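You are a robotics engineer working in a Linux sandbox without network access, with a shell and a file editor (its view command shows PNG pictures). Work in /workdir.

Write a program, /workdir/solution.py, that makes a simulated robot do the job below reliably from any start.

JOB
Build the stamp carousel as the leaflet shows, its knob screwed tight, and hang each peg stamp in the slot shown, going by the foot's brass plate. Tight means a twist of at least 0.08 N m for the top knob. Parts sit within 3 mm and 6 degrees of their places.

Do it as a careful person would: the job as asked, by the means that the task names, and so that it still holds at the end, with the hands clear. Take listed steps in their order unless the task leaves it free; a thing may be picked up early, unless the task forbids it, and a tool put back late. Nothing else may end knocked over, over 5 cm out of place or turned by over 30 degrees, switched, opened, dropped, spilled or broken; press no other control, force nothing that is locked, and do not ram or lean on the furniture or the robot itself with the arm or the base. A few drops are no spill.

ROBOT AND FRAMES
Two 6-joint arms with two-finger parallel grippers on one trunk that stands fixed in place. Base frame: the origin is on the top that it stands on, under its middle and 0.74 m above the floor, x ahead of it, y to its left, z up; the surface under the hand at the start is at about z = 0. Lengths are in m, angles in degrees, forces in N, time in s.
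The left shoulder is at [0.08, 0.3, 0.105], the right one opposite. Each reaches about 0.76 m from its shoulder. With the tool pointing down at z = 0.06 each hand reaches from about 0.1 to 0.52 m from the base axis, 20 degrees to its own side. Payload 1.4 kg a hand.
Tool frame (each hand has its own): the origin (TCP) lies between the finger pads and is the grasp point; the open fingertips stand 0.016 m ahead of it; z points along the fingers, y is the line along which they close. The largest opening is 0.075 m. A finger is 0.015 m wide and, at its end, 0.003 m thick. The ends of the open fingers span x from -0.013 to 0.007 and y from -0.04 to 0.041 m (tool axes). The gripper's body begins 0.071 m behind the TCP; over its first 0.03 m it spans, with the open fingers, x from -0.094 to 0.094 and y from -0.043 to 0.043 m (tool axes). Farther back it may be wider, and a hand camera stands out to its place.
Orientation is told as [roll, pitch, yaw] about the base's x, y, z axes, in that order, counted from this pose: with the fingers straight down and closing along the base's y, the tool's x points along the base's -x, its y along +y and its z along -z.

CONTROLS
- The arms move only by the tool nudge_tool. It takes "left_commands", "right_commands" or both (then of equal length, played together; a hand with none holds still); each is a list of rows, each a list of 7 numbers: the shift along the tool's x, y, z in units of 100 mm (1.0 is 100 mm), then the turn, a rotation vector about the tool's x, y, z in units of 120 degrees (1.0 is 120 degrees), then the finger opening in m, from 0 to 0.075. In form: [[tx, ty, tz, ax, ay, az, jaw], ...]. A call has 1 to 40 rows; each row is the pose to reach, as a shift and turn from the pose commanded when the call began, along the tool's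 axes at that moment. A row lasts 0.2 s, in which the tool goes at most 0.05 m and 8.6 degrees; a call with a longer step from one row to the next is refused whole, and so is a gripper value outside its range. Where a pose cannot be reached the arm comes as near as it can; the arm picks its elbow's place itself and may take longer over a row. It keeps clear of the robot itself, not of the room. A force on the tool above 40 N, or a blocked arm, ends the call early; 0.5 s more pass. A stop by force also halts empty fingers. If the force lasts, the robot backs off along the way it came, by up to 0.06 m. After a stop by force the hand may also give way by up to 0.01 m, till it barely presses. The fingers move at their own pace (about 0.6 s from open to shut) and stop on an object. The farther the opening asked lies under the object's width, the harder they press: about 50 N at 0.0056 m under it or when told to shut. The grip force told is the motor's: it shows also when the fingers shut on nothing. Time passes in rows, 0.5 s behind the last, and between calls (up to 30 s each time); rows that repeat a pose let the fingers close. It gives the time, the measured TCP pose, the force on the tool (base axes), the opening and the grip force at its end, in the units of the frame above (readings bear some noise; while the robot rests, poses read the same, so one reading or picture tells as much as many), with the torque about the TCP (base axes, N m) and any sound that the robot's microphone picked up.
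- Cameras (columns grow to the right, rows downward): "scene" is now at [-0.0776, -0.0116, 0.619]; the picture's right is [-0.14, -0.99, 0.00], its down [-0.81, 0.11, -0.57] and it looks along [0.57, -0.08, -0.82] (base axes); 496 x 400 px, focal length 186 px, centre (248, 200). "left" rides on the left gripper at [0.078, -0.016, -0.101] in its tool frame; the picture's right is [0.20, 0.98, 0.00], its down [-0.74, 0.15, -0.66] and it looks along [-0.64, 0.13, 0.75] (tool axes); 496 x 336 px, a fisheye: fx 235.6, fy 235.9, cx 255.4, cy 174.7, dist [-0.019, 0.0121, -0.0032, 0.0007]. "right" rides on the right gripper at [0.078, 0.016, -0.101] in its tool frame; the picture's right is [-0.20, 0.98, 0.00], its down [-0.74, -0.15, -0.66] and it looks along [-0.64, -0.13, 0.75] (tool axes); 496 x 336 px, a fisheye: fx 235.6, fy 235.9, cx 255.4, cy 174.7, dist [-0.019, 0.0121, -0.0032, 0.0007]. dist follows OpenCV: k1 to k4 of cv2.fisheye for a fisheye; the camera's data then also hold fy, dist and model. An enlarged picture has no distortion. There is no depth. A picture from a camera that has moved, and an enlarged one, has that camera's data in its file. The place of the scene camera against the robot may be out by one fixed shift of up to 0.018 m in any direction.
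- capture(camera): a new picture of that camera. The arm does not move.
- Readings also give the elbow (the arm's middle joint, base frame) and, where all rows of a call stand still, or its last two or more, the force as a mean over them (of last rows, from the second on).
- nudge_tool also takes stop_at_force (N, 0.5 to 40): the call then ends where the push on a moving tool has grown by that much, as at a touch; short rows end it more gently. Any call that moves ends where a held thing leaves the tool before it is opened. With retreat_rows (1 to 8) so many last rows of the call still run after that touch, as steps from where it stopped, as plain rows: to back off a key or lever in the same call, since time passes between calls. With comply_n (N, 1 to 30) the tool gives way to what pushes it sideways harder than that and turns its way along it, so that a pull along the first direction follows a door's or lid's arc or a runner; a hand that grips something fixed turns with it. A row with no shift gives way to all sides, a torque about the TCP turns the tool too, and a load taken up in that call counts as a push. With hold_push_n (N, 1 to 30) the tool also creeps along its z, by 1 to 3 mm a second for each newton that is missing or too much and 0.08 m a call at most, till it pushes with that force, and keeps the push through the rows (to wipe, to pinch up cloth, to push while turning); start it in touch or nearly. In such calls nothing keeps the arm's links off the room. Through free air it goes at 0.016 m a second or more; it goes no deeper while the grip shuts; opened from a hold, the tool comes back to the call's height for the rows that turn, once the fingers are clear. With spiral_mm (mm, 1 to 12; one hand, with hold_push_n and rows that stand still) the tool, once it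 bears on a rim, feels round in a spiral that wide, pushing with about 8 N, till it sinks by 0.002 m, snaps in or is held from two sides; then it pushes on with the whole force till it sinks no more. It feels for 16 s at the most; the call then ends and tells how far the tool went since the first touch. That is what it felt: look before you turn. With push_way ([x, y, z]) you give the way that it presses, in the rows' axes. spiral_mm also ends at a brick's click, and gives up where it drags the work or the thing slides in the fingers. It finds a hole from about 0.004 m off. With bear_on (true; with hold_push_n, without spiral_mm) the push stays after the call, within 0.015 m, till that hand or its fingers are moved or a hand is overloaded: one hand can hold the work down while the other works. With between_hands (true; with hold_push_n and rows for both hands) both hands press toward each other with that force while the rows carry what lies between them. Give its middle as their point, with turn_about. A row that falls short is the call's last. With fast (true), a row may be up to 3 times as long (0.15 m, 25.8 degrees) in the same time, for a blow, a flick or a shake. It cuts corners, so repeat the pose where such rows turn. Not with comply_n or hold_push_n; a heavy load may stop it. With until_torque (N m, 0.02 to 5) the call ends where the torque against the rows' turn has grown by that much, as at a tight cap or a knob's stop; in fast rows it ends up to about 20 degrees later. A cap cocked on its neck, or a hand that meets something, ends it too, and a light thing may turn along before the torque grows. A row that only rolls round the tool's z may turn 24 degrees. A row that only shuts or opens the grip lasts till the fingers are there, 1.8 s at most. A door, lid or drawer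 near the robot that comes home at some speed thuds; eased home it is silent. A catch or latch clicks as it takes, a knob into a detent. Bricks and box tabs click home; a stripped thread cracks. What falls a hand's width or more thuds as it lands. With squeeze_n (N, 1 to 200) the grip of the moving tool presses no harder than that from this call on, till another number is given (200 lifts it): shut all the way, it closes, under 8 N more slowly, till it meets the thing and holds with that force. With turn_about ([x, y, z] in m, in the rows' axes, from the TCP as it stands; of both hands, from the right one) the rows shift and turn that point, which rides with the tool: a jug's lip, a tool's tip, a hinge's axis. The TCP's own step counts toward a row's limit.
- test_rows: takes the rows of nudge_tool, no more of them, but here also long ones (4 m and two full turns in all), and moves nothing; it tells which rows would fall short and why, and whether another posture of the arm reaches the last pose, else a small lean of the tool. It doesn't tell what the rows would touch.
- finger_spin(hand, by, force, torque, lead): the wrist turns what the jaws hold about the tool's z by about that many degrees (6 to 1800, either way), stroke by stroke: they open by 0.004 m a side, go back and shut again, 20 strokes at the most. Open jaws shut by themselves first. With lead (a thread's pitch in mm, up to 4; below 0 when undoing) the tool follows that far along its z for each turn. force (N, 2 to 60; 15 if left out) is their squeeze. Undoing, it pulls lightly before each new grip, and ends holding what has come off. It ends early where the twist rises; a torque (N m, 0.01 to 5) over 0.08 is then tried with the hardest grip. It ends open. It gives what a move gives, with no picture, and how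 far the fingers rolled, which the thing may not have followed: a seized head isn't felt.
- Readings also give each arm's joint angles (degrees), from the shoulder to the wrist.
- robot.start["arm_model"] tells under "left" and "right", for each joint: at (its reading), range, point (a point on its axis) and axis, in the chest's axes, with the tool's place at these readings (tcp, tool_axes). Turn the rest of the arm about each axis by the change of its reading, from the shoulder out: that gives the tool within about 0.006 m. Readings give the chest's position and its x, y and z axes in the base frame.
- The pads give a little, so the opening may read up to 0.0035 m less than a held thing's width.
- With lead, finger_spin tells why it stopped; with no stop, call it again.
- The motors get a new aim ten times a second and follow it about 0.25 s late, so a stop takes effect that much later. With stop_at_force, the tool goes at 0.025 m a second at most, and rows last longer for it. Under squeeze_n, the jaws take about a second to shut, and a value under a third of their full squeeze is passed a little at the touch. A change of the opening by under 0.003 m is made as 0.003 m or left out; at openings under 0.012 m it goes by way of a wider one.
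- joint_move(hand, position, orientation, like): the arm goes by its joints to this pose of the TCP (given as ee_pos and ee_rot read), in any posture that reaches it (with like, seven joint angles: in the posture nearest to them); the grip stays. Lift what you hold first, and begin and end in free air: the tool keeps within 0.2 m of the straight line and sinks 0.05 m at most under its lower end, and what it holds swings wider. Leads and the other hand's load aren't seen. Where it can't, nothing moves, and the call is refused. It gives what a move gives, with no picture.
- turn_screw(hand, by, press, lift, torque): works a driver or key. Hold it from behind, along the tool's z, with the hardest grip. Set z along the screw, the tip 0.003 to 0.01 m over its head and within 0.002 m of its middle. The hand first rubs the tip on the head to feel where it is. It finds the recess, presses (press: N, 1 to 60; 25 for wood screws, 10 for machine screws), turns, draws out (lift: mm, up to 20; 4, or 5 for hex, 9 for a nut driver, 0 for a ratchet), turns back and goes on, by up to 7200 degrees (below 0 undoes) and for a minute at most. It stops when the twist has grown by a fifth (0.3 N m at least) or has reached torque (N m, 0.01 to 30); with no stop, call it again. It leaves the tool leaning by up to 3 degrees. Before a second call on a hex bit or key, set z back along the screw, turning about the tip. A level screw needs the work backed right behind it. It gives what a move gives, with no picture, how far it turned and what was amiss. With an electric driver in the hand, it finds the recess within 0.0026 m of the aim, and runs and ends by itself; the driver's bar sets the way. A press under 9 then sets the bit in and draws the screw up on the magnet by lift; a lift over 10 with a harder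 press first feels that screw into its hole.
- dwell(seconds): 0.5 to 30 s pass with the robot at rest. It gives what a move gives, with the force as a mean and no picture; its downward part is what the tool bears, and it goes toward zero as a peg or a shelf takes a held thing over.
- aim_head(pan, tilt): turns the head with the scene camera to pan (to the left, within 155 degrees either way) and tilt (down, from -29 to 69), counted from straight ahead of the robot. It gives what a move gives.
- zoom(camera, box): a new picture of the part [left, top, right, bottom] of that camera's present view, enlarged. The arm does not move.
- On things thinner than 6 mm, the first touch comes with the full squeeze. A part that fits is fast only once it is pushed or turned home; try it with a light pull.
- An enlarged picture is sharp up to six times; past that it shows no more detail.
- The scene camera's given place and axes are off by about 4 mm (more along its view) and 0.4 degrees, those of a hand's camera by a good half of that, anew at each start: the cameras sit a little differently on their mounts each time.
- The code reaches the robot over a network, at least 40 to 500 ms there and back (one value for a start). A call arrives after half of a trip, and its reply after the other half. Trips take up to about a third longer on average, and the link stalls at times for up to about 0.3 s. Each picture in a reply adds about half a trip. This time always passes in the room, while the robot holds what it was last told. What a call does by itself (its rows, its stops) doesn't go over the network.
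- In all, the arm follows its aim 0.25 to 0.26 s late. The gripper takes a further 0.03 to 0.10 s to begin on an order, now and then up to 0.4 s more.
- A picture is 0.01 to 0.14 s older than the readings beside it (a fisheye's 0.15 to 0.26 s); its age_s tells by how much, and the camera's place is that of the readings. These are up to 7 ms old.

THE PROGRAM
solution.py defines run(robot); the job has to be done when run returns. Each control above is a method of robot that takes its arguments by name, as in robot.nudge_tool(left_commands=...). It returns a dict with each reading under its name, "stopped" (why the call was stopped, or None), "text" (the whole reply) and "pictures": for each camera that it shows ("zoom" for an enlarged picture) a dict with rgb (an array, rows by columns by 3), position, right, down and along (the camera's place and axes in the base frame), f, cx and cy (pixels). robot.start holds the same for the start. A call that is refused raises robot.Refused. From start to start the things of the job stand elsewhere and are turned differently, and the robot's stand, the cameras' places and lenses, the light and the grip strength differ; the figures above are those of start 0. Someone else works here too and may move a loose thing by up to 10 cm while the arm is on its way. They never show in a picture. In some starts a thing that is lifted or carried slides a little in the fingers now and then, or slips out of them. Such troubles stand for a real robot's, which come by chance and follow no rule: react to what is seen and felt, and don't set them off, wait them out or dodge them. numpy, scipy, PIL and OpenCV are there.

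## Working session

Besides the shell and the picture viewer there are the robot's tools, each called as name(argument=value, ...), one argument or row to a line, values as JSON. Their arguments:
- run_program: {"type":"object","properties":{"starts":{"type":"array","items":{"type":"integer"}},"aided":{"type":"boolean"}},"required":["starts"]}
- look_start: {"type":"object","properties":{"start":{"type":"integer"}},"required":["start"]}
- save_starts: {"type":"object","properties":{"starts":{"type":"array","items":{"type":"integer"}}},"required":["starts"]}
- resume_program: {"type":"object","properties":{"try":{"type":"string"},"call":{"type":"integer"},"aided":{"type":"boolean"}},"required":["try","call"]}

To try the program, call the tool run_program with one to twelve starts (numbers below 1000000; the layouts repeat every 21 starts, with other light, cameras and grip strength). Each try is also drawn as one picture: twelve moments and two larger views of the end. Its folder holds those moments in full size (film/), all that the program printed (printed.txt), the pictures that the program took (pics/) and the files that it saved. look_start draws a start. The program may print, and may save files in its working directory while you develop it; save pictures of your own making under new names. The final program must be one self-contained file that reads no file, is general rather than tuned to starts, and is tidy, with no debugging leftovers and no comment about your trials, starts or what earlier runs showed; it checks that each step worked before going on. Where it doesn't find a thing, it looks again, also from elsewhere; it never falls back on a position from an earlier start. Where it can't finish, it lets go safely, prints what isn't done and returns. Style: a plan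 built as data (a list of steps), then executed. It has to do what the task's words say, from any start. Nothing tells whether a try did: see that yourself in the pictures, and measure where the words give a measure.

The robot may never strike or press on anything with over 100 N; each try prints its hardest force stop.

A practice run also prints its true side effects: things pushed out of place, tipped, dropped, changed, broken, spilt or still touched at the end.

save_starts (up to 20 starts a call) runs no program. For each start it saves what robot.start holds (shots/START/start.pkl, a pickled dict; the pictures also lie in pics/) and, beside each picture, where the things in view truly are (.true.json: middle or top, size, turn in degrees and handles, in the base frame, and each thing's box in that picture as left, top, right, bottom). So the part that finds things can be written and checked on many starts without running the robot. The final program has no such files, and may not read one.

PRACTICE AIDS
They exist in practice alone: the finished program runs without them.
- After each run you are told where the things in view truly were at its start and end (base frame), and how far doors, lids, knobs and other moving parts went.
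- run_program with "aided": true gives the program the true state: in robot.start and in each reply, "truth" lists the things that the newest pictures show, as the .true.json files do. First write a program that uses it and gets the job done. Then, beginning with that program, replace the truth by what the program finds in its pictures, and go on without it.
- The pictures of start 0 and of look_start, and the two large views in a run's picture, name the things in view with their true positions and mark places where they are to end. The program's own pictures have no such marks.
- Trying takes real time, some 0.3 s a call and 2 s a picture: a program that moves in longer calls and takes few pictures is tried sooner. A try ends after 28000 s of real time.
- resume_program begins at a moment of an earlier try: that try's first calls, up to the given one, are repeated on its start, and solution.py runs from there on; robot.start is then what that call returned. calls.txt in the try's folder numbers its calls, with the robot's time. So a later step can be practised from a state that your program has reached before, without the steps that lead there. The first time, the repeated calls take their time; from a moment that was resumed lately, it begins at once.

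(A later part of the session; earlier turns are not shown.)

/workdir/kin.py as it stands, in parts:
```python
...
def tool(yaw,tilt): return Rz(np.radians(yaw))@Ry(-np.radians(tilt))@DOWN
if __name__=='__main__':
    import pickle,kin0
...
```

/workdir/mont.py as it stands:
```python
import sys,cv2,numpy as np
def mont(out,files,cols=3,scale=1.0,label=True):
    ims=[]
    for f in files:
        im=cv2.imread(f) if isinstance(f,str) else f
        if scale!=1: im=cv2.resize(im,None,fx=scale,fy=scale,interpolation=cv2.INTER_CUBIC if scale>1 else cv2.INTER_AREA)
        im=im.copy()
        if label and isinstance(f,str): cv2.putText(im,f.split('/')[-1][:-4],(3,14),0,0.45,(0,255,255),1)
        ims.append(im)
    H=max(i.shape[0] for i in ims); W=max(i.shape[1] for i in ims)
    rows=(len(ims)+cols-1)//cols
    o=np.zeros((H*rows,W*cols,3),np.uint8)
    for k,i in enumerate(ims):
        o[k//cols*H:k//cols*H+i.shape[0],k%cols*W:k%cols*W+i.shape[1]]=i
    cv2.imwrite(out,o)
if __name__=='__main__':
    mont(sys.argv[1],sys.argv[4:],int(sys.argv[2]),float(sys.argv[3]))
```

View /workdir/pics/a.png

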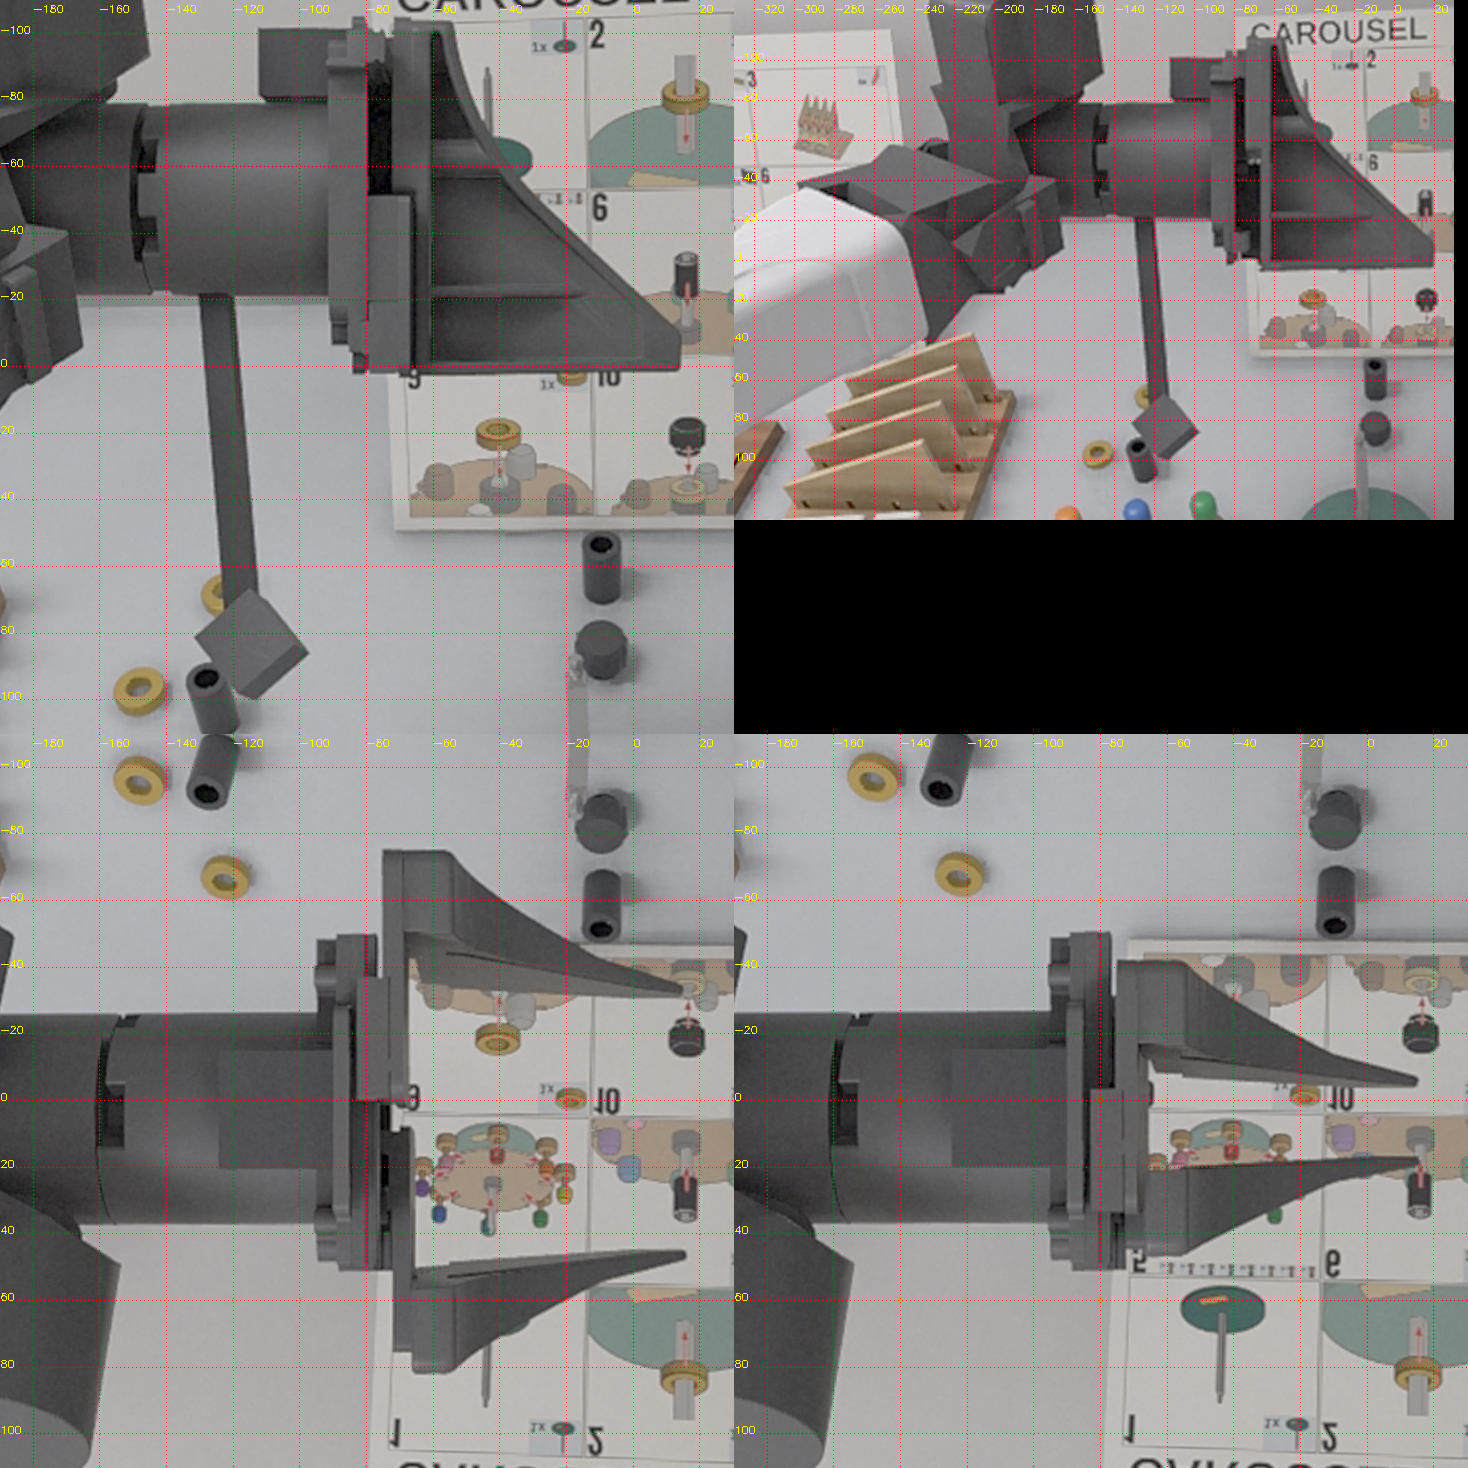

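```bash
cd /workdir
mkdir -p src && cat > src/a_geom.py <<'E'
import numpy as np
import cv2
from scipy.spatial.transform import Rotation

MM = 1e-3
DEG = np.pi / 180
UP = np.array([0.0, 0.0, 1.0])


# ---------------------------------------------------------------- geometry

def vec(*values):
    return np.array(values, float)


def norm(v):
    return float(np.linalg.norm(v))


def unit(v):
    return v / max(norm(v), 1e-12)


def skew(v):
    return np.array([[0, -v[2], v[1]], [v[2], 0, -v[0]], [-v[1], v[0], 0]])


def rot(v):
    """Rotation matrix of a rotation vector."""
    return cv2.Rodrigues(np.asarray(v, float))[0]


def rotvec(R):
    return Rotation.from_matrix(R).as_rotvec()


def rot_x(a):
    c, s = np.cos(a), np.sin(a)
    return np.array([[1, 0, 0], [0, c, -s], [0, s, c]])


def rot_y(a):
    c, s = np.cos(a), np.sin(a)
    return np.array([[c, 0, s], [0, 1, 0], [-s, 0, c]])


def rot_z(a):
    c, s = np.cos(a), np.sin(a)
    return np.array([[c, -s, 0], [s, c, 0], [0, 0, 1]])


def level(angle):
    """Horizontal unit vector at this azimuth."""
    return vec(np.cos(angle), np.sin(angle), 0)


def azimuth(v):
    return float(np.arctan2(v[1], v[0]))


def wrap(angle, period=2 * np.pi):
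    return (angle + period / 2) % period - period / 2


def angle_between(a, b):
    return float(np.arctan2(norm(np.cross(a, b)), a @ b))


def turn_onto(a, b):
    """The least rotation that takes direction a to direction b."""
    return rot(unit(np.cross(a, b)) * angle_between(a, b))


def orthonormal(R):
    u, _, vt = np.linalg.svd(R)
    return u @ vt


class Pose:
    """A rigid placement: x -> R x + p."""

    def __init__(self, p=(0, 0, 0), R=None):
        self.p = np.array(p, float)
        self.R = np.eye(3) if R is None else R

    def __matmul__(self, other):
        return Pose(self.R @ other.p + self.p, self.R @ other.R)

    def __call__(self, points):
        return np.asarray(points) @ self.R.T + self.p

    def inverse(self):
        return Pose(-self.R.T @ self.p, self.R.T)

    def shifted(self, by):
        return Pose(self.p + by, self.R)

    def nudged(self, twist):
        """Shifted by twist[:3] and turned about its own origin by twist[3:], in the parent's axes."""
        return Pose(self.p + twist[:3], rot(twist[3:]) @ self.R)

    def twist_to(self, other):
        return np.r_[other.p - self.p, rotvec(other.R @ self.R.T)]

    @property
    def axis(self):
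        return self.R[:, 2]


E
cat > src/b_shapes.py <<'E'
# ---------------------------------------------------------------- shapes of the parts (given in mm)

class Piece:
    """One simple solid of a part: convex ('hull'), a flat cut-out ('plate') or a flat patch ('mark')."""

    def __init__(self, kind, material, points, thickness=0.0, facing=1):
        self.kind, self.material, self.facing = kind, material, facing
        self.points = np.array(points, float) * MM
        self.thickness = thickness * MM
        low, high = self.points.min(0), self.points.max(0)
        self.centre = (low + high) / 2
        self.radius = norm(high - low) / 2
        self.half_height = (high[2] - low[2]) / 2


def circle(radius, z, count=48):
    a = np.arange(count) * 2 * np.pi / count
    return np.c_[radius * np.cos(a), radius * np.sin(a), np.full(count, z)]


def square(side, z):
    return np.array([[x * side / 2, y * side / 2, z] for x, y in ((1, 1), (-1, 1), (-1, -1), (1, -1))])


def turned(material, profile, count=48):
    return Piece('hull', material, np.vstack([circle(r, z, count) for r, z in profile]))


def dome(radius, z_from, z_to):
    return [(radius * np.cos(a), z_from + (z_to - z_from) * np.sin(a)) for a in np.linspace(0, 1.35, 5)]


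def slotted_disc(radius, slots, first, width, inner, mouth, z):
    points = []
    half, edge = width / 2, width / 2 + mouth
    rim = np.sqrt(radius ** 2 - edge ** 2)
    slot = np.array([[rim, -edge, z], [rim - mouth, -half, z], [inner, -half, z],
                     [inner, half, z], [rim - mouth, half, z], [rim, edge, z]])
    side = np.arcsin(edge / radius)
    for k in range(slots):
        a = first + k * 2 * np.pi / slots
        points += list(slot @ rot_z(a).T)
        for b in np.linspace(a + side, a + 2 * np.pi / slots - side, 72 // slots)[1:-1]:
            points.append(radius * level(b) + z * UP)
    return points


def foot_shape(d):
    return [turned('foot', [(d['R'], 0), (d['R'], d['h'] - d['c']), (d['R'] - d['c'], d['h'])], 96),
            Piece('mark', 'brass', [[d['x1'], d['w'], d['h']], [d['x0'], d['w'], d['h']], [d['x0'], -d['w'], d['h']], [d['x1'], -d['w'], d['h']]]),
            Piece('hull', 'steel', np.vstack([square(d['s'], d['h']), square(d['s'], d['z1']), square(d['s2'], d['z2'])])),
            turned('steel', [(d['r'], d['z2']), (d['r'], d['z3'] - 1), (d['r'] - 1, d['z3'])], 24)]


def ring_shape(material, d):
    return [turned(material, [(d['r'] - d['c'], 0), (d['r'], d['c']), (d['r'], d['h'] - d['c']), (d['r'] - d['c'], d['h'])]),
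            Piece('mark', 'hole', circle(d['b'], d['h'])), Piece('mark', 'hole', circle(d['b'], 0), facing=-1)]


def wheel_shape(slots, first, d):
    return [Piece('plate', 'wood', slotted_disc(d['R'], slots, first, d['w'], d['i'], d['m'], d['t']), d['t']),
            turned('black', [(d['r'], d['t']), (d['r'], d['h'] - 0.5), (d['r'] - 0.5, d['h'])]),
            Piece('mark', 'hole', square(d['s'], d['h'])), Piece('mark', 'hole', square(d['s'], 0), facing=-1)]


def stamp_shape(colour, d):
    return [turned('wood', [(d['R'] - 1, 0), (d['R'], d['z0']), (d['R'], d['z1']), (d['R'] * 0.6, d['z2'])]),
            turned('wood', [(d['n'], d['z2']), (d['n'], d['z3'])], 24),
            turned(colour, [(d['r'] - 0.7, d['z3']), (d['r'], d['z3'] + 1)] + dome(d['r'], d['z4'], d['z5']))]


def knob_shape(d):
    return [turned('black', [(d['b'], 0), (d['b'], d['z0'])]),
            turned('black', [(d['r'] - d['c'], d['z0']), (d['r'], d['z0'] + d['c']), (d['r'], d['h'] - d['c']), (d['r'] - d['c'], d['h'])])]


DIM = dict(
    foot=dict(R=56, h=10, c=1.5, x0=28, x1=44, w=18, s=8, z1=130, s2=5, z2=134, r=3, z3=146),
    collar=dict(r=13, h=8, c=0.5, b=6.5), sleeve=dict(r=10.5, h=36, c=0.5, b=6.5),
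    lwheel=dict(R=83, w=10, i=65, m=2.5, t=4, r=12, h=18, s=9),
    swheel=dict(R=54.5, w=10, i=37, m=2.5, t=4, r=12, h=18, s=9),
    lstamp=dict(R=14, z0=2, z1=12, z2=15, n=4, z3=31, r=9.5, z4=46, z5=53.2),
    sstamp=dict(R=10, z0=2, z1=10, z2=13, n=3.75, z3=27, r=8.5, z4=40, z5=47.2),
    knob=dict(b=8.5, z0=5, r=13, c=1.5, h=20))
LARGE = ('red', 'orange', 'yellow', 'green', 'teal', 'blue', 'purple', 'pink')
SMALL = ('white', 'black', 'grey', 'brown')


def shape_of(name, D=DIM):
    if name == 'foot': return foot_shape(D['foot'])
    if name.startswith('collar'): return ring_shape('brass', D['collar'])
    if name.startswith('sleeve'): return ring_shape('black', D['sleeve'])
    if name == 'lwheel': return wheel_shape(8, np.pi / 8, D['lwheel'])
    if name == 'swheel': return wheel_shape(4, 0, D['swheel'])
    if name == 'knob': return knob_shape(D['knob'])
    return stamp_shape(name, D['lstamp' if name in LARGE else 'sstamp'])


E
cat > src/c_view.py <<'E'
# ---------------------------------------------------------------- pictures and outlines

class View:
    """One picture with its lens. `stated` is the camera's pose as the robot reports it."""

    def __init__(self, picture):
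        self.rgb = np.asarray(picture['rgb'])
        self.height, self.width = self.rgb.shape[:2]
        axes = np.array([picture['right'], picture['down'], picture['along']], float).T
        self.stated = Pose(picture['position'], orthonormal(axes))
        self.f = vec(picture['f'], picture.get('fy', picture['f']))
        self.dist = picture['dist'] if picture.get('model') == 'fisheye' else None
        self.centre = vec(picture['cx'], picture['cy']) - (0.5 if self.dist is None else 0.0)

    def project(self, X):
        """Pixels of points given in the camera's frame."""
        X = np.asarray(X)
        if self.dist is None:
            return X[..., :2] / np.maximum(X[..., 2:], 1e-3) * self.f + self.centre
        r = np.maximum(np.hypot(X[..., 0], X[..., 1]), 1e-9)
        t = np.minimum(np.arctan2(r, X[..., 2]), 1.6)
        k, t2 = self.dist, t * t
        bent = t * (1 + t2 * (k[0] + t2 * (k[1] + t2 * (k[2] + t2 * k[3]))))
        return X[..., :2] * (bent / r)[..., None] * self.f + self.centre

    def shows(self, uv, border=2):
        inside = ((uv[..., 0] > border) & (uv[..., 0] < self.width - 1 - border)
                  & (uv[..., 1] > border) & (uv[..., 1] < self.height - 1 - border))
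        if self.dist is not None:
            inside &= np.linalg.norm(uv - self.centre, axis=-1) < 250
        return inside


def sample(image, uv):
    """The image's values at these pixels (any leading shape)."""
    flat = uv.reshape(-1, 2).astype(np.float32)
    count = len(flat)
    flat = np.vstack([flat, np.zeros((-count % 256 or 256, 2), np.float32)]).reshape(-1, 256, 2)
    values = cv2.remap(image, flat, None, cv2.INTER_LINEAR, borderMode=cv2.BORDER_REPLICATE)
    return values.reshape(-1, *image.shape[2:])[:count].reshape(uv.shape[:-1] + image.shape[2:])


class Outline:
    """A piece as the camera sees it: a closed polygon in the part's frame, and its depth along rays."""

    def __init__(self, piece, in_camera, view):
        self.piece, self.pose = piece, in_camera
        self.valid = False
        centre = in_camera(piece.centre)
        self.distance = norm(centre)
        pixel = view.project(centre)
        span = 1.6 * view.f[0] * piece.radius / max(self.distance - piece.radius, 0.02) / max(centre[2] / self.distance, 0.3) ** 2
        if centre[2] < 0.15 * self.distance or (np.abs(pixel - vec(view.width, view.height) / 2)
                                                > vec(view.width, view.height) / 2 + span).any():
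            return
        eye = in_camera.inverse().p
        if piece.kind == 'hull':
            ahead = (piece.points - eye) @ turn_onto(UP, piece.centre - eye)
            if ahead[:, 2].min() < 0.005:
                return
            flat = (ahead[:, :2] / ahead[:, 2:]).astype(np.float32)
            start = piece.points[cv2.convexHull(flat, returnPoints=False)[:, 0]]
            end = np.roll(start, -1, 0)
        else:
            start, end = piece.points.copy(), np.roll(piece.points, -1, 0)
            above = eye[2] > piece.points[0, 2] - piece.thickness / 2
            if piece.kind == 'mark' and above != (piece.facing > 0):
                return
            outward = np.cross(end - start, UP)
            lower = (np.sum(outward * (eye - start), 1) > 0) == above
            start[lower, 2] -= piece.thickness
            end[lower, 2] -= piece.thickness
        if in_camera(start)[:, 2].min() < 0.005:
            return
        a, b = view.project(in_camera(start)), view.project(in_camera(end))
        length = np.linalg.norm(b - a, axis=1)
        total = np.r_[0, np.cumsum(length)]
        count = int(np.clip(total[-1] / 4, 12, 260 if piece.kind == 'plate' else 110))
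        at = (np.arange(count) + 0.5) * total[-1] / count
        edge = np.clip(np.searchsorted(total, at) - 1, 0, len(length) - 1)
        share = ((at - total[edge]) / np.maximum(length[edge], 1e-9))[:, None]
        self.points = start[edge] + share * (end - start)[edge]
        self.X = in_camera(self.points)
        self.uv = view.project(self.X)
        tangent = view.project(in_camera(self.points + 1e-3 * (end - start)[edge])) - self.uv
        tangent /= np.maximum(np.linalg.norm(tangent, axis=1, keepdims=True), 1e-12)
        turning = np.sum(a[:, 0] * b[:, 1] - a[:, 1] * b[:, 0])
        self.normal = np.sign(turning) * np.c_[tangent[:, 1], -tangent[:, 0]]
        self.spacing = total[-1] / count
        corners = np.stack([a, b], 1).reshape(-1, 2) if view.dist is None or piece.kind == 'plate' else self.uv
        self.polygon = np.round(np.clip(corners, -3000, 3000) * 8).astype(np.int32)
        self.low, self.high = corners.min(0), corners.max(0)
        self.valid = True

    def covers(self, uv, view, grow=0):
        """Which of these pixels lie within the outline."""
        hit = np.all((uv >= self.low - grow) & (uv <= self.high + grow), axis=1)
        if hit.any():
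            mask = self.mask(view, grow)
            ij = np.clip(np.round(uv[hit]).astype(int), 0, [view.width - 1, view.height - 1])
            hit[hit] = mask[ij[:, 1], ij[:, 0]] > 0
        return hit

    def mask(self, view, grow=0):
        mask = np.zeros((view.height, view.width), np.uint8)
        cv2.fillPoly(mask, [self.polygon], 1, shift=3)
        if grow:
            cv2.polylines(mask, [self.polygon], True, int(grow > 0), int(2 * abs(grow) + 1), shift=3)
        return mask

    def depth(self, rays):
        """How far along these unit rays the piece lies."""
        centre, axis = self.pose(self.piece.centre), self.pose.axis
        slope = rays @ axis
        if self.piece.radius > 0.04 and self.piece.half_height < 0.01:
            return np.clip((centre @ axis) / np.where(np.abs(slope) < 1e-3, 1e-3, slope),
                           self.distance - self.piece.radius, self.distance + self.piece.radius)
        along = (slope * (rays @ centre) - centre @ axis) / np.maximum(1 - slope ** 2, 1e-3)
        return rays @ centre + slope * np.clip(along, -self.piece.half_height, self.piece.half_height)


def outlines(view, camera, bodies):
    """Outlines of bodies {name: (shape, pose)}, each with `free` telling which samples are in sight."""
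    found = []
    to_camera = camera.inverse()
    for name, (shape, pose) in bodies.items():
        for piece in shape:
            outline = Outline(piece, to_camera @ pose, view)
            if outline.valid:
                outline.name = name
                found.append(outline)
    for outline in found:
        outline.free = view.shows(outline.uv, 4)
    uv = np.vstack([o.uv + 1.5 * o.normal for o in found] or [np.zeros((0, 2))])
    X = np.vstack([o.X for o in found] or [np.zeros((0, 3))])
    distance = np.linalg.norm(X, axis=1)
    owner = np.concatenate([np.full(len(o.uv), k) for k, o in enumerate(found)] or [[]])
    body = np.array([o.name for o in found])[owner.astype(int)] if found else owner
    is_mark = np.array([o.piece.kind == 'mark' for o in found], bool)[owner.astype(int)]
    hidden = np.zeros(len(uv), bool)
    for k, other in enumerate(found):
        if other.piece.kind == 'mark':
            continue
        robot = other.piece.material == 'robot'
        hit = other.covers(uv, view, grow=int(1 + 0.002 * view.f[0] / other.distance) if robot else 1) & (owner != k)
        if hit.any():
            slack = np.where(is_mark[hit] & (body[hit] == other.name), 0.012, 0.0)
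            nearer = other.depth(X[hit] / distance[hit, None]) < distance[hit] - slack
            hidden[hit] |= nearer | robot
    for k, outline in enumerate(found):
        outline.free &= ~hidden[owner == k]
    return found


E
cat > vlib.py <<'E'
import pickle,json,glob,sys
for f in ('a_geom','b_shapes','c_view'): exec(open(f'/workdir/src/{f}.py').read())
from mont import mont
np.set_printoptions(precision=2,suppress=True,linewidth=200)
def truth(start):
    out={}
    for t in json.load(open(f'/workdir/shots/{start}/pics/000_scene.true.json'))['things']:
        n=t['name']; w=n.split()
        k='foot' if 'foot' in n else w[1] if 'collar' in n or 'sleeve' in n or 'stamp' in n else n[0]+'wheel'
        if k in('collar','sleeve'): k+='2' if k+'1' in out else '1'
        out[k]=Pose([t['centre'][0],t['centre'][1],0],rot_z((t['yaw']-90)*DEG))
    return out
def draw(view,outs,scale=1,gamma=0.7):
    im=(255*(view.rgb[:,:,::-1]/255.)**gamma).astype('u1'); im=cv2.resize(im,None,fx=scale,fy=scale,interpolation=cv2.INTER_CUBIC)
    for o in outs:
        good=getattr(o,'good',None)
        for i,(p,f) in enumerate(zip(o.uv,o.free)):
            if f: cv2.circle(im,tuple(np.round(((p+.5)*scale-.5)*8).astype(int)),6,(0,255,0) if good is None or good[i] else (0,0,255),-1,cv2.LINE_AA,3)
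    return im
def pics(run,name=None,tag=None):
    L=pickle.load(open(f'/workdir/runs/{run}/log.pkl','rb')); out=[]; last=None
    for n,kw,r,cmd in L:
        if 'left_ee_pos' in r: last=r
        if n in('zoom','capture') and (tag is None or kw.get('tag')==tag) and (name is None or kw['camera']==name):
            out.append((kw['camera'],View(list(r['pictures'].values())[0]),last))
    return out
E
cat > t1.py <<'E'
exec(open('vlib.py').read())
T=truth(1)
B={k:(shape_of(k),p) for k,p in T.items()}
ims=[]
import time
for c,v,r in pics('007_start1',tag='map')[:3]+pics('007_start1',tag='cal')[:3]:
    t=time.time(); o=outlines(v,v.stated,B); print(time.time()-t)
    ims.append(draw(v,o))
mont('pics/a.png',ims,3)
E
python3 t1.py
```

```text
0.011141777038574219
0.008177518844604492
0.0037844181060791016
0.00971674919128418
0.015058279037475586
0.014733314514160156
```

View /workdir/pics/a.png

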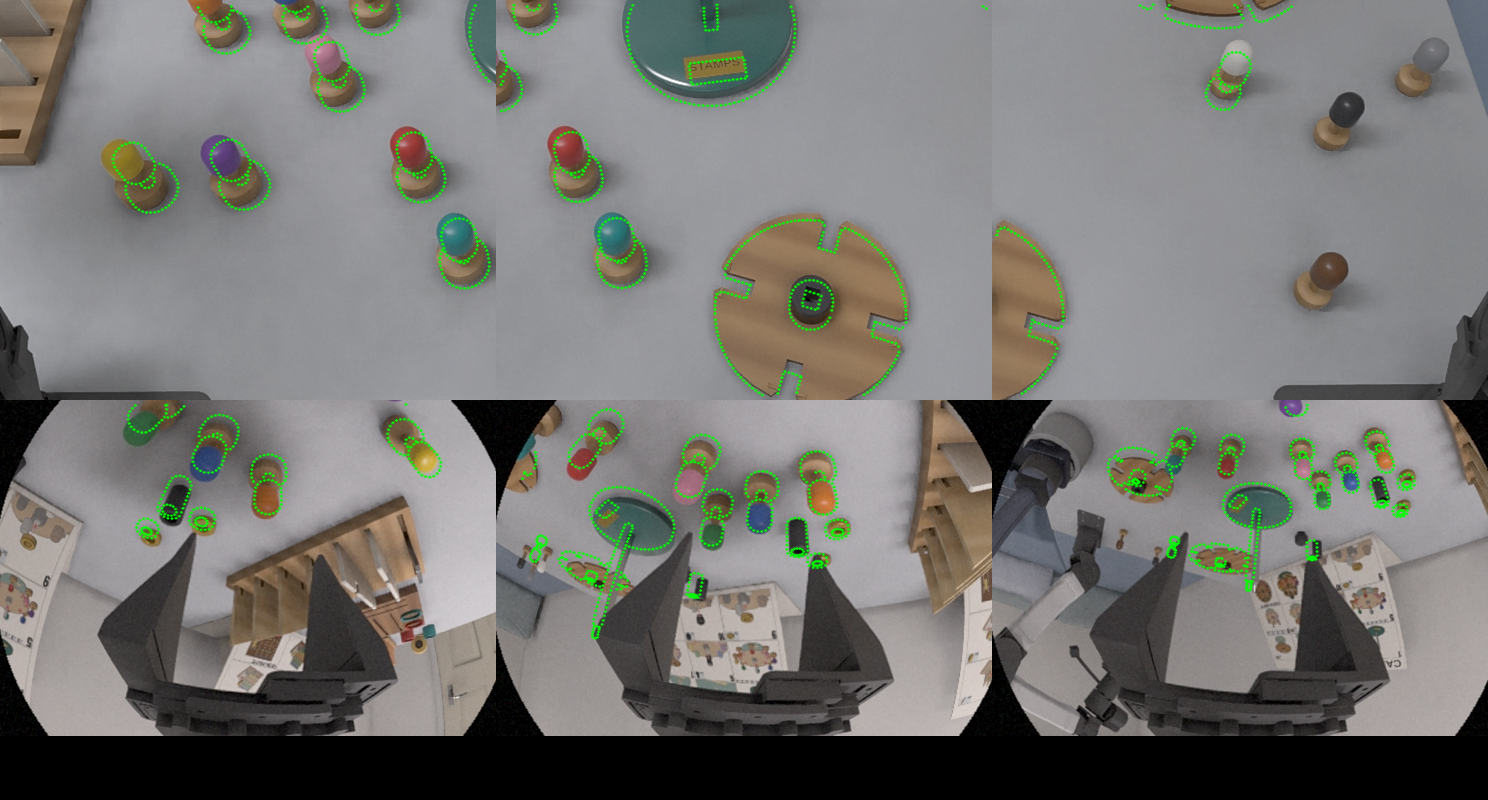

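```bash
cd /workdir && cat > t2.py <<'E'
exec(open('vlib.py').read())
from scipy.optimize import least_squares
import collections
def loadpic(f):
    p=json.load(open(f[:-4]+'.json')); p['rgb']=cv2.imread(f)[:,:,::-1].copy(); return p
def gfit(v,B,search=14):
    img=cv2.GaussianBlur(v.rgb.astype('f4'),(0,0),0.7); cam=v.stated
    o=outlines(v,cam,B); o=[x for x in o if x.piece.kind!='mark' and x.piece.material!='steel']
    uv=np.vstack([x.uv[x.free] for x in o]); n=np.vstack([x.normal[x.free] for x in o])
    sh=np.array([[a,b] for a in range(-search,search+1) for b in range(-search,search+1)],float)
    g=np.linalg.norm(sample(img,uv+sh[:,None]+n)-sample(img,uv+sh[:,None]-n),axis=-1); s=sh[np.minimum(g,30).mean(1).argmax()]
    cam=Pose(cam.p,cam.R@rot([s[1]/v.f[0],-s[0]/v.f[0],0]))
    for reach in (5,4,3,2,2):
        o=[x for x in outlines(v,cam,B) if x.piece.kind!='mark' and x.piece.material!='steel']
        uv=np.vstack([x.uv[x.free] for x in o]); n=np.vstack([x.normal[x.free] for x in o]); X=cam(np.vstack([x.X[x.free] for x in o]))
        ss=np.arange(-reach,reach+.1,0.25); P=uv[:,None]+ss[:,None]*n[:,None]
        g=np.linalg.norm(sample(img,P+n[:,None])-sample(img,P-n[:,None]),axis=-1); t=uv+ss[g.argmax(1)][:,None]*n
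        r=least_squares(lambda x:np.r_[((v.project(cam.nudged(x).inverse()(X))-t)*n).sum(1),x*10],np.zeros(6),loss='soft_l1',f_scale=0.5,x_scale=1e-3)
        cam=cam.nudged(r.x)
    return cam
if __name__=='__main__':
  S=collections.defaultdict(list)
  for st in (0,2,3,4,5,6):
    v=View(loadpic(f'runs/004_start{st}/pics/005_zoom.png')); B={k:(shape_of(k),p) for k,p in truth(st).items()}
    cam=gfit(v,B); white=np.median(v.rgb[150:380,100:400].reshape(-1,3),0)
    print(st,v.stated.twist_to(cam)*np.repeat([1e3,57.3],3),white)
    os_=outlines(v,cam,B)
    for o in os_:
        if o.free.sum()>4:
            c=sample(v.rgb.astype('f4'),(o.uv-2*o.normal)[o.free])/white
            S[o.piece.material if o.piece.material!='wood' else 'wood'+o.piece.kind].append(np.c_[c,np.full(len(c),st)])
  for m,c in S.items():
    c=np.vstack(c); L=c[:,:3].mean(1); ch=np.c_[c[:,0]-c[:,1],c[:,2]-c[:,1]]/(L[:,None]+0.15)
    print(m,np.median(c[:,:3],0),'L',np.percentile(L,[5,50,95]),'a',np.percentile(ch[:,0],[10,50,90]),'b',np.percentile(ch[:,1],[10,50,90]))
E
python3 t2.py
```

```text
0 [ -1.45   1.22 -16.04   0.68   0.31  -0.23] [129. 127. 125.]
2 [  4.42   1.82 -16.33   0.    -0.5    0.02] [139. 150. 160.]
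3 [  9.39   3.19 -12.93  -0.44  -0.03   0.08] [125. 127. 130.]
4 [-9.66  0.25 -7.73 -0.1   0.17  0.24] [135. 134. 137.]
5 [ -1.85  -0.69 -13.95   0.04   0.03   0.42] [140. 137. 133.]
6 [ -1.53   2.97 -13.67  -0.06   0.15   0.08] [135. 133. 131.]
foot [0.33 0.51 0.48] L [0.29 0.44 0.5 ] a [-0.33 -0.28 -0.19] b [-0.07 -0.05 -0.02]
brass [0.84 0.67 0.31] L [0.37 0.6  0.7 ] a [0.2  0.23 0.26] b [-0.53 -0.47 -0.42]
steel [0.55 0.56 0.54] L [0.3  0.55 0.72] a [-0.15 -0.02  0.01] b [-0.06 -0.03 -0.01]
hole [0.1  0.09 0.03] L [0.   0.09 0.35] a [-0.01  0.03  0.26] b [-0.48 -0.01  0.03]
black [0.21 0.2  0.19] L [0.08 0.2  0.33] a [-0.02  0.03  0.23] b [-0.18 -0.02  0.02]
woodplate [0.87 0.64 0.43] L [0.49 0.65 0.82] a [0.24 0.29 0.32] b [-0.3  -0.26 -0.21]
woodhull [0.57 0.43 0.29] L [0.31 0.43 0.75] a [0.21 0.24 0.27] b [-0.27 -0.24 -0.22]
red [0.87 0.27 0.25] L [0.36 0.47 0.54] a [0.75 0.96 1.08] b [-0.06 -0.04 -0.03]
orange [0.99 0.5  0.21] L [0.42 0.56 0.74] a [0.6  0.68 0.72] b [-0.44 -0.4  -0.35]
yellow [1.   0.8  0.23] L [0.52 0.67 0.95] a [0.21 0.23 0.25] b [-0.76 -0.69 -0.61]
green [0.28 0.62 0.33] L [0.3  0.4  0.52] a [-0.69 -0.62 -0.46] b [-0.53 -0.5  -0.44]
teal [0.22 0.61 0.6 ] L [0.35 0.47 0.58] a [-0.69 -0.62 -0.42] b [-0.03 -0.01  0.  ]
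blue [0.26 0.39 0.74] L [0.34 0.45 0.59] a [-0.27 -0.23 -0.14] b [0.47 0.59 0.64]
purple [0.49 0.32 0.68] L [0.36 0.49 0.63] a [0.24 0.29 0.31] b [0.46 0.59 0.64]
pink [0.98 0.58 0.69] L [0.6  0.75 1.17] a [0.4  0.43 0.45] b [0.1  0.12 0.14]
white [1.13 1.11 1.05] L [0.84 1.1  1.29] a [0.01 0.02 0.04] b [-0.05 -0.04 -0.03]
```

```bash
cd /workdir && cat > src/d_match.py <<'E'
# ---------------------------------------------------------------- colours and edges

# Colours as shares of the table's colour in the same camera.
COLOUR = dict(foot=(0.31, 0.51, 0.48), brass=(0.84, 0.67, 0.29), wood=(0.80, 0.58, 0.38), steel=(0.7, 0.7, 0.7),
              hole=(0.1, 0.1, 0.1), black=(0.22, 0.22, 0.23), robot=(0.27, 0.27, 0.27),
              red=(0.87, 0.26, 0.24), orange=(0.99, 0.50, 0.21), yellow=(1.0, 0.80, 0.22), green=(0.27, 0.62, 0.32),
              teal=(0.21, 0.61, 0.60), blue=(0.25, 0.38, 0.75), purple=(0.49, 0.31, 0.68), pink=(0.98, 0.58, 0.69),
              white=(1.18, 1.17, 1.12), grey=(0.70, 0.71, 0.73), brown=(0.50, 0.32, 0.23))
BRIGHTNESS = dict(hole=(0.0, 1.0), black=(0.0, 0.36), robot=(0.0, 0.42), steel=(0.25, 1.6), white=(0.75, 2.0), grey=(0.4, 0.85),
                  wood=(0.27, 1.1), brown=(0.17, 0.48))


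def likeness(rgb, material):
    """0 to 1: how well these colours (shares of the table's) suit the material, in light or shade."""
    light = rgb.mean(-1)
    r, g, b = COLOUR[material]
    mean = (r + g + b) / 3
    low, high = BRIGHTNESS.get(material, (0.5 * mean, 1.7 * mean))
    cost = (np.maximum(low - light, 0) ** 2 + np.maximum(light - high, 0) ** 2) / 0.07 ** 2
    if material == 'hole':
        return np.exp(-0.5 * cost)
    scale = 1 / (light + 0.15)
    u, v = (rgb[..., 0] - rgb[..., 1]) * scale, (rgb[..., 2] - rgb[..., 1]) * scale
    tint = vec(r - g, b - g) / mean
    strength = norm(tint)
    if strength < 0.1:
        return np.exp(-0.5 * (cost + (u * u + v * v) / 0.07 ** 2))
    along = (u * tint[0] + v * tint[1]) / strength
    across = (u * tint[1] - v * tint[0]) / strength
    due = strength * light * scale
    off = np.maximum(np.maximum(0.8 * due - along, along - 1.3 * due), 0)
    return np.exp(-0.5 * (cost + (off ** 2 + across ** 2) / (0.04 + 0.04 * strength) ** 2))


def contrast(a, b):
    """Difference of two colours, in which tint counts more than shading."""
    d = a - b
    grey = d.mean(-1)
    return np.sqrt(grey ** 2 + 2.5 * np.sum((d - grey[..., None]) ** 2, -1))


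def edge_merit(inside, outside, material):
    """0 to 1: how well a pair of colours suits an edge of this material."""
    step = contrast(inside, outside) / (0.25 + 0.5 * (inside.mean(-1) + outside.mean(-1)))
    merit = step ** 2 / (step ** 2 + 0.08 ** 2) * (0.03 + 0.97 * likeness(inside, material))
    if material == 'hole':
        return merit * (inside.mean(-1) < outside.mean(-1))
    if material == 'white':
        return merit * np.where(inside.mean(-1) > outside.mean(-1), 1.0, 0.4)
    return merit if material in ('steel', 'grey') else merit * (1 - 0.75 * likeness(outside, material))


def edge_candidates(image, uv, normal, material, reach, keep=3):
    """Offsets along each normal at which an edge of the material may lie, and their merits."""
    steps = np.arange(-reach - 3, reach + 4)
    line = uv[:, None] + steps[:, None] * normal[:, None]
    side = 1.2 * normal[:, None, ::-1] * [1, -1]
    profile = (sample(image, line) + sample(image, line + side) + sample(image, line - side)) / 3
    slope = contrast(profile[:, 2:], profile[:, :-2])[:, 1:-1]
    left, middle, right = slope[:, :-2], slope[:, 1:-1], slope[:, 2:]
    merit = edge_merit((profile[:, :-6] + profile[:, 1:-5]) / 2, (profile[:, 6:] + profile[:, 5:-1]) / 2, material)
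    strongest = cv2.dilate(slope.astype(np.float32), np.ones((1, 9), np.uint8))[:, 1:-1]
    merit *= ((middle >= left) & (middle > right)) * (middle / np.maximum(strongest, 1e-6))
    offset = steps[3:-3] + 0.5 * (right - left) / np.maximum(2 * middle - left - right, 1e-6)
    best = np.argsort(-merit, 1)[:, :keep]
    merit = np.take_along_axis(merit, best, 1)
    return np.where(merit > 0, np.take_along_axis(offset, best, 1), 0.0), merit


E
cat > src/e_belief.py <<'E'
# ---------------------------------------------------------------- estimation

class Belief:
    """Named blocks of unknowns with one joint Gaussian."""

    def __init__(self):
        self.x, self.P, self.at = np.zeros(0), np.zeros((0, 0)), {}

    def reset(self, name, sigma, value=0.0):
        """Starts a block anew, independent of all else. `sigma` is a list, or a covariance matrix."""
        sigma = np.asarray(sigma, float)
        if name not in self.at:
            self.at[name] = slice(len(self.x), len(self.x) + len(sigma))
            self.x, self.P = np.pad(self.x, (0, len(sigma))), np.pad(self.P, (0, len(sigma)))
        at = self.at[name]
        self.x[at], self.P[at], self.P[:, at] = value, 0.0, 0.0
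        self.P[at, at] = sigma if sigma.ndim == 2 else np.diag(sigma ** 2)

    def loosen(self, name, sigma):
        at = self.at[name]
        self.P[at, at] += np.diag(np.asarray(sigma, float) ** 2)

    def slopes(self, pose_at, x, blocks):
        """A pose and the change of its twist with each unknown of these blocks."""
        pose = pose_at(x)
        A = np.zeros((6, len(x)))
        for block in blocks:
            for i in range(self.at[block].start, self.at[block].stop):
                moved = x.copy()
                moved[i] += 1e-5
                other = pose_at(moved)
                turn = other.R @ pose.R.T
                A[:3, i], A[3:, i] = other.p - pose.p, (turn[2, 1], turn[0, 2], turn[1, 0])
        return pose, A / 1e-5


def conditioned(x, P, H, g):
    """Mean and covariance after evidence with information H and pull g, both taken at x."""
    used = np.flatnonzero(np.abs(H).sum(0) > 0)
    if not len(used):
        return x, P
    H = H[np.ix_(used, used)]
    gain = np.linalg.solve((np.eye(len(used)) + H @ P[np.ix_(used, used)]).T, P[:, used].T).T
    P = P - gain @ H @ P[used]
    return x + gain @ g[used], (P + P.T) / 2


class Trace:
    """The outline samples of one body in one picture, and how they move with the unknowns."""

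    def __init__(self, view, name, pieces, camera, camera_slopes, pose, pose_slopes):
        self.name, self.pieces = name, pieces
        self.uv, self.normal, X = (np.vstack([getattr(o, key)[o.free] for o in pieces]) for key in ('uv', 'normal', 'X'))
        self.material = np.concatenate([[o.piece.material] * o.free.sum() for o in pieces])
        self.weight = np.concatenate([np.full(o.free.sum(), min(1.0, o.spacing / 6)) for o in pieces])
        lens = np.stack([(view.project(X + 1e-6 * e) - self.uv) / 1e-6 for e in np.eye(3)], -1) @ camera.R.T
        arm = camera(X) - pose.p
        self.flow = np.concatenate([lens, np.cross(arm[:, None], lens)], -1)
        self.J = np.einsum('ni,nij->nj', self.normal, self.flow)
        carried = camera_slopes.copy()
        carried[:3] -= skew(pose.p - camera.p) @ camera_slopes[3:]
        self.A = pose_slopes - carried

    def spread(self, P):
        """Root mean square doubt of the samples' places, in pixels."""
        flow = self.flow.reshape(-1, 6)
        return float(np.sqrt(max(np.mean(np.sum(flow @ (self.A @ P @ self.A.T) * flow, 1)), 0)))

    def search(self, image, reach):
        self.offset, self.merit = np.zeros((len(self.uv), 3)), np.zeros((len(self.uv), 3))
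        for material in set(self.material):
            mine = self.material == material
            self.offset[mine], self.merit[mine] = edge_candidates(image, self.uv[mine], self.normal[mine], material, reach)

    def evidence(self, step, blur):
        """Information and pull on the unknowns from the edges near the outline moved by `step`."""
        miss = self.offset - (self.J @ (self.A @ step))[:, None]
        fit = self.merit * np.exp(-0.5 * (miss / blur) ** 2)
        self.support = fit.max(1)
        share = fit / (fit.sum(1, keepdims=True) + 0.08)
        weight = share.sum(1)
        target = (share * self.offset).sum(1) / np.maximum(weight, 1e-9)
        weight = weight * self.weight / (0.55 * blur) ** 2
        J = np.c_[self.J, np.ones(len(target))]
        H, g = J.T @ (weight[:, None] * J), J.T @ (weight * target)
        kept = np.linalg.inv(np.eye(7) + H * MODEL_DOUBT ** 2)
        H, g = (kept @ H)[:6, :6], (kept @ g)[:6]
        return self.A.T @ ((H + H.T) / 2) @ self.A, self.A.T @ g


# What a single picture cannot settle about one body: its shift, its turn, and a swelling of its outline in pixels.
MODEL_DOUBT = vec(0.12 * MM, 0.12 * MM, 0.12 * MM, 0.2 * DEG, 0.2 * DEG, 0.2 * DEG, 0.25)


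def coarse_search(image, traces, P):
    """Tries the widest ways in which the outlines may be off. Gives the best step and the doubt that is left."""
    picks = [np.unique(np.linspace(0, len(t.uv) - 1, int(np.clip(t.weight.sum(), 6, 900 / max(len(traces), 6)))).astype(int)) for t in traces]
    flow = np.concatenate([t.flow[k] @ t.A for t, k in zip(traces, picks)])
    uv, normal, material = (np.concatenate([getattr(t, key)[k] for t, k in zip(traces, picks)]) for key in ('uv', 'normal', 'material'))
    used = np.flatnonzero(np.abs(flow).sum((0, 1)) > 0)
    flow, step = flow[:, :, used], np.zeros(len(P))
    for _ in range(5):
        values, vectors = np.linalg.eigh(P[np.ix_(used, used)])
        root = vectors * np.sqrt(np.maximum(values, 0))
        _, size, ways = np.linalg.svd(flow.reshape(-1, len(used)) @ root / np.sqrt(len(uv)), full_matrices=False)
        if size[0] < 2.5:
            break
        pitch = max(2.0, (np.prod(np.maximum(6 * size[:3], 3)) / 2500) ** (1 / 3), 6 * size[0] / 36)
        axes = [np.arange(-int(3 * s / pitch), int(3 * s / pitch) + 1) * pitch / max(s, 1e-9) for s in size[:3]]
        grid = np.stack(np.meshgrid(*axes), -1).reshape(-1, len(axes))
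        grid = grid[np.sum(grid ** 2, 1) < 3.2 ** 2]
        modes = root @ ways[:len(axes)].T
        places = uv + flow @ step[used] + np.einsum('nik,hk->hni', flow @ modes, grid)
        score = -0.25 * np.sum(grid ** 2, 1)
        for kind in set(material):
            mine = material == kind
            across = max(2.0, 0.7 * pitch) * normal[mine]
            merit = edge_merit(sample(image, places[:, mine] - across), sample(image, places[:, mine] + across), kind)
            score += merit.sum(1) * (0.4 if kind in ('steel', 'grey', 'hole') else 1.0)
        reading = np.zeros((len(axes), len(P)))
        reading[:, used] = np.linalg.pinv(root).T.dot(ways[:len(axes)].T).T
        step = step + P @ reading.T @ grid[score.argmax()]
        P = conditioned(step, P, reading.T @ (((size[:3] / (0.6 * pitch)) ** 2)[:, None] * reading), np.zeros(len(P)))[1]
    return step, P


def fit_picture(belief, view, image, camera_of, bodies_of, measured):
    """Fits the outlines of the `measured` bodies to a picture.

    camera_of(x) gives the camera's pose and slopes; bodies_of(x) gives {name: (shape, pose, slopes)}.
    Returns the new mean and covariance, and for each body (share of its outline confirmed, samples in sight).
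    """
    def traces_at(x):
        camera, camera_slopes = camera_of(x)
        bodies = bodies_of(x)
        seen = outlines(view, camera, {name: body[:2] for name, body in bodies.items()})
        traces = []
        for name in measured:
            pieces = [o for o in seen if o.name == name and o.free.any()]
            if sum(o.free.sum() for o in pieces) >= 8:
                traces.append(Trace(view, name, pieces, camera, camera_slopes, *bodies[name][1:]))
        return traces

    x, P, doubt = belief.x, belief.P, belief.P
    traces = traces_at(x)
    if traces and max(t.spread(P) for t in traces) > 2.5:
        step, doubt = coarse_search(image, traces, P)
        x = x + step
        traces = traces_at(x)
    for widest, blurs in ((14, (1.0, 0.7, 0.5, 0.35, 0.25)), (5, (0.5, 0.35, 0.25)), (3, (0.3, 0.0, 0.0))):
        if not traces:
            return belief.x, belief.P, {}
        reach = [int(np.clip(3 * t.spread(doubt) + 3, 3, widest)) for t in traces]
        for trace, r in zip(traces, reach):
            trace.search(image, r)
        found = x
        for share in blurs:
            parts = [t.evidence(found - x, max(1.0, 0.6 * r * share)) for t, r in zip(traces, reach)]
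            H, g = sum(p[0] for p in parts), sum(p[1] for p in parts)
            found, P = conditioned(belief.x, belief.P, H, g + H @ (x - belief.x))
        x, last = found, traces
        if widest > 3:
            traces = traces_at(x)
    belief.traces = last
    return x, P, {t.name: (float(np.average(t.support > 0.15, weights=t.weight)), float(t.weight.sum())) for t in last}


E
cat > vlib2.py <<'E'
exec(open('/workdir/vlib.py').read())
for f in ('d_match','e_belief'): exec(open(f'/workdir/src/{f}.py').read())
def white_of(v):
    g=np.array([[x,y,0] for x in np.arange(0.12,0.52,0.004) for y in np.arange(-0.3,0.3,0.004)])
    X=v.stated.inverse()(g); uv=v.project(X); ok=v.shows(uv)&(X[:,2]>0)
    c=sample(v.rgb.astype('f4'),uv[ok]); L=c.mean(1); ok=(np.ptp(c,axis=1)<0.25*L)
    c=c[ok]; L=L[ok]; return np.median(c[(L>np.percentile(L,45))&(L<np.percentile(L,90))],0)
def drawt(view,traces,scale=1,gamma=0.7):
    im=(255*(view.rgb[:,:,::-1]/255.)**gamma).astype('u1'); im=cv2.resize(im,None,fx=scale,fy=scale,interpolation=cv2.INTER_CUBIC)
    for t in traces:
        for p,s in zip(t.uv,t.support):
            cv2.circle(im,tuple(np.round(((p+.5)*scale-.5)*8).astype(int)),6,(0,255,0) if s>0.15 else (0,0,255),-1,cv2.LINE_AA,3)
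    return im
class Map:
    def __init__(s,T,sig=1e-3):
        s.b=Belief(); s.ref=dict(T); s.shape={k:shape_of(k) for k in T}
        for k in T: s.b.reset(k,[sig,sig,1e-5,1e-5,1e-5,1*DEG if k in('foot','lwheel','swheel') else 1e-5])
    def pose(s,k,x=None): return s.ref[k].nudged((s.b.x if x is None else x)[s.b.at[k]])
    def bodies(s,x):
        out={}
        for k in s.ref:
            A=np.zeros((6,len(x))); A[:,s.b.at[k]]=np.eye(6); out[k]=(s.shape[k],s.pose(k,x),A)
        return out
    def fit(s,v,white,block,commit=True,names=None,cam0=None):
        img=cv2.GaussianBlur((v.rgb/white).astype('f4'),(0,0),0.6); c0=cam0 or v.stated
        def cam(x):
            A=np.zeros((6,len(x))); A[:,s.b.at[block]]=np.eye(6); return c0.nudged(x[s.b.at[block]]),A
        x,P,sup=fit_picture(s.b,v,img,cam,s.bodies,names or list(s.ref))
        if commit: s.b.x,s.b.P=x,P
        return cam(x)[0],P[s.b.at[block],s.b.at[block]],sup
U=np.repeat([1e3,57.3],3)
E
cat > t3.py <<'E'
exec(open('vlib2.py').read())
import time
m=Map(truth(1)); m.b.reset('scene',[.01,.01,.012,.007,.007,.007])
ims=[]
w=white_of(pics('007_start1','scene')[1][1])
for c,v,r in pics('007_start1',tag='map'):
    t=time.time(); cam,P,sup=m.fit(v,w,'scene'); print('%.2f'%(time.time()-t),v.stated.twist_to(cam)*U,np.sqrt(np.diag(P))*U,{k:round(s[0],2) for k,s in sup.items()})
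    ims.append(drawt(v,m.b.traces,1.3))
mont('pics/a.png',ims,3)
E
python3 t3.py
```

```text
0.20 [ -1.88  -4.69 -19.57   0.63  -0.48  -0.48] [2.03 1.96 1.42 0.13 0.14 0.18] {'foot': 0.94, 'red': 0.97, 'orange': 0.95, 'yellow': 0.91, 'green': 1.0, 'teal': 0.91, 'blue': 0.9, 'purple': 0.91, 'pink': 0.98}
0.04 [ -1.28  -4.14 -15.43   0.44  -0.33  -0.35] [1.36 1.53 0.74 0.1  0.11 0.14] {'foot': 0.38, 'swheel': 0.87, 'red': 0.95, 'green': 1.0, 'teal': 0.92, 'pink': 1.0}
0.02 [ -1.81  -4.14 -15.41   0.44  -0.37  -0.37] [1.24 1.43 0.7  0.09 0.11 0.1 ] {'lwheel': 1.0, 'swheel': 0.94, 'white': 0.88}
0.05 [ -1.69  -4.55 -15.8    0.45  -0.37  -0.33] [0.98 1.17 0.6  0.07 0.08 0.09] {'foot': 0.64, 'collar1': 1.0, 'sleeve1': 1.0, 'collar2': 1.0, 'orange': 0.97, 'green': 0.95, 'blue': 0.98, 'pink': 0.97}
0.04 [ -1.11  -4.16 -15.37   0.43  -0.31  -0.34] [0.82 1.08 0.54 0.07 0.07 0.08] {'foot': 0.65, 'lwheel': 0.92, 'sleeve2': 0.96, 'green': 0.95, 'pink': 1.0}
0.03 [ -1.69  -3.32 -14.85   0.36  -0.32  -0.38] [0.75 1.01 0.52 0.06 0.06 0.08] {'foot': 0.73, 'lwheel': 0.88, 'white': 0.92}
```

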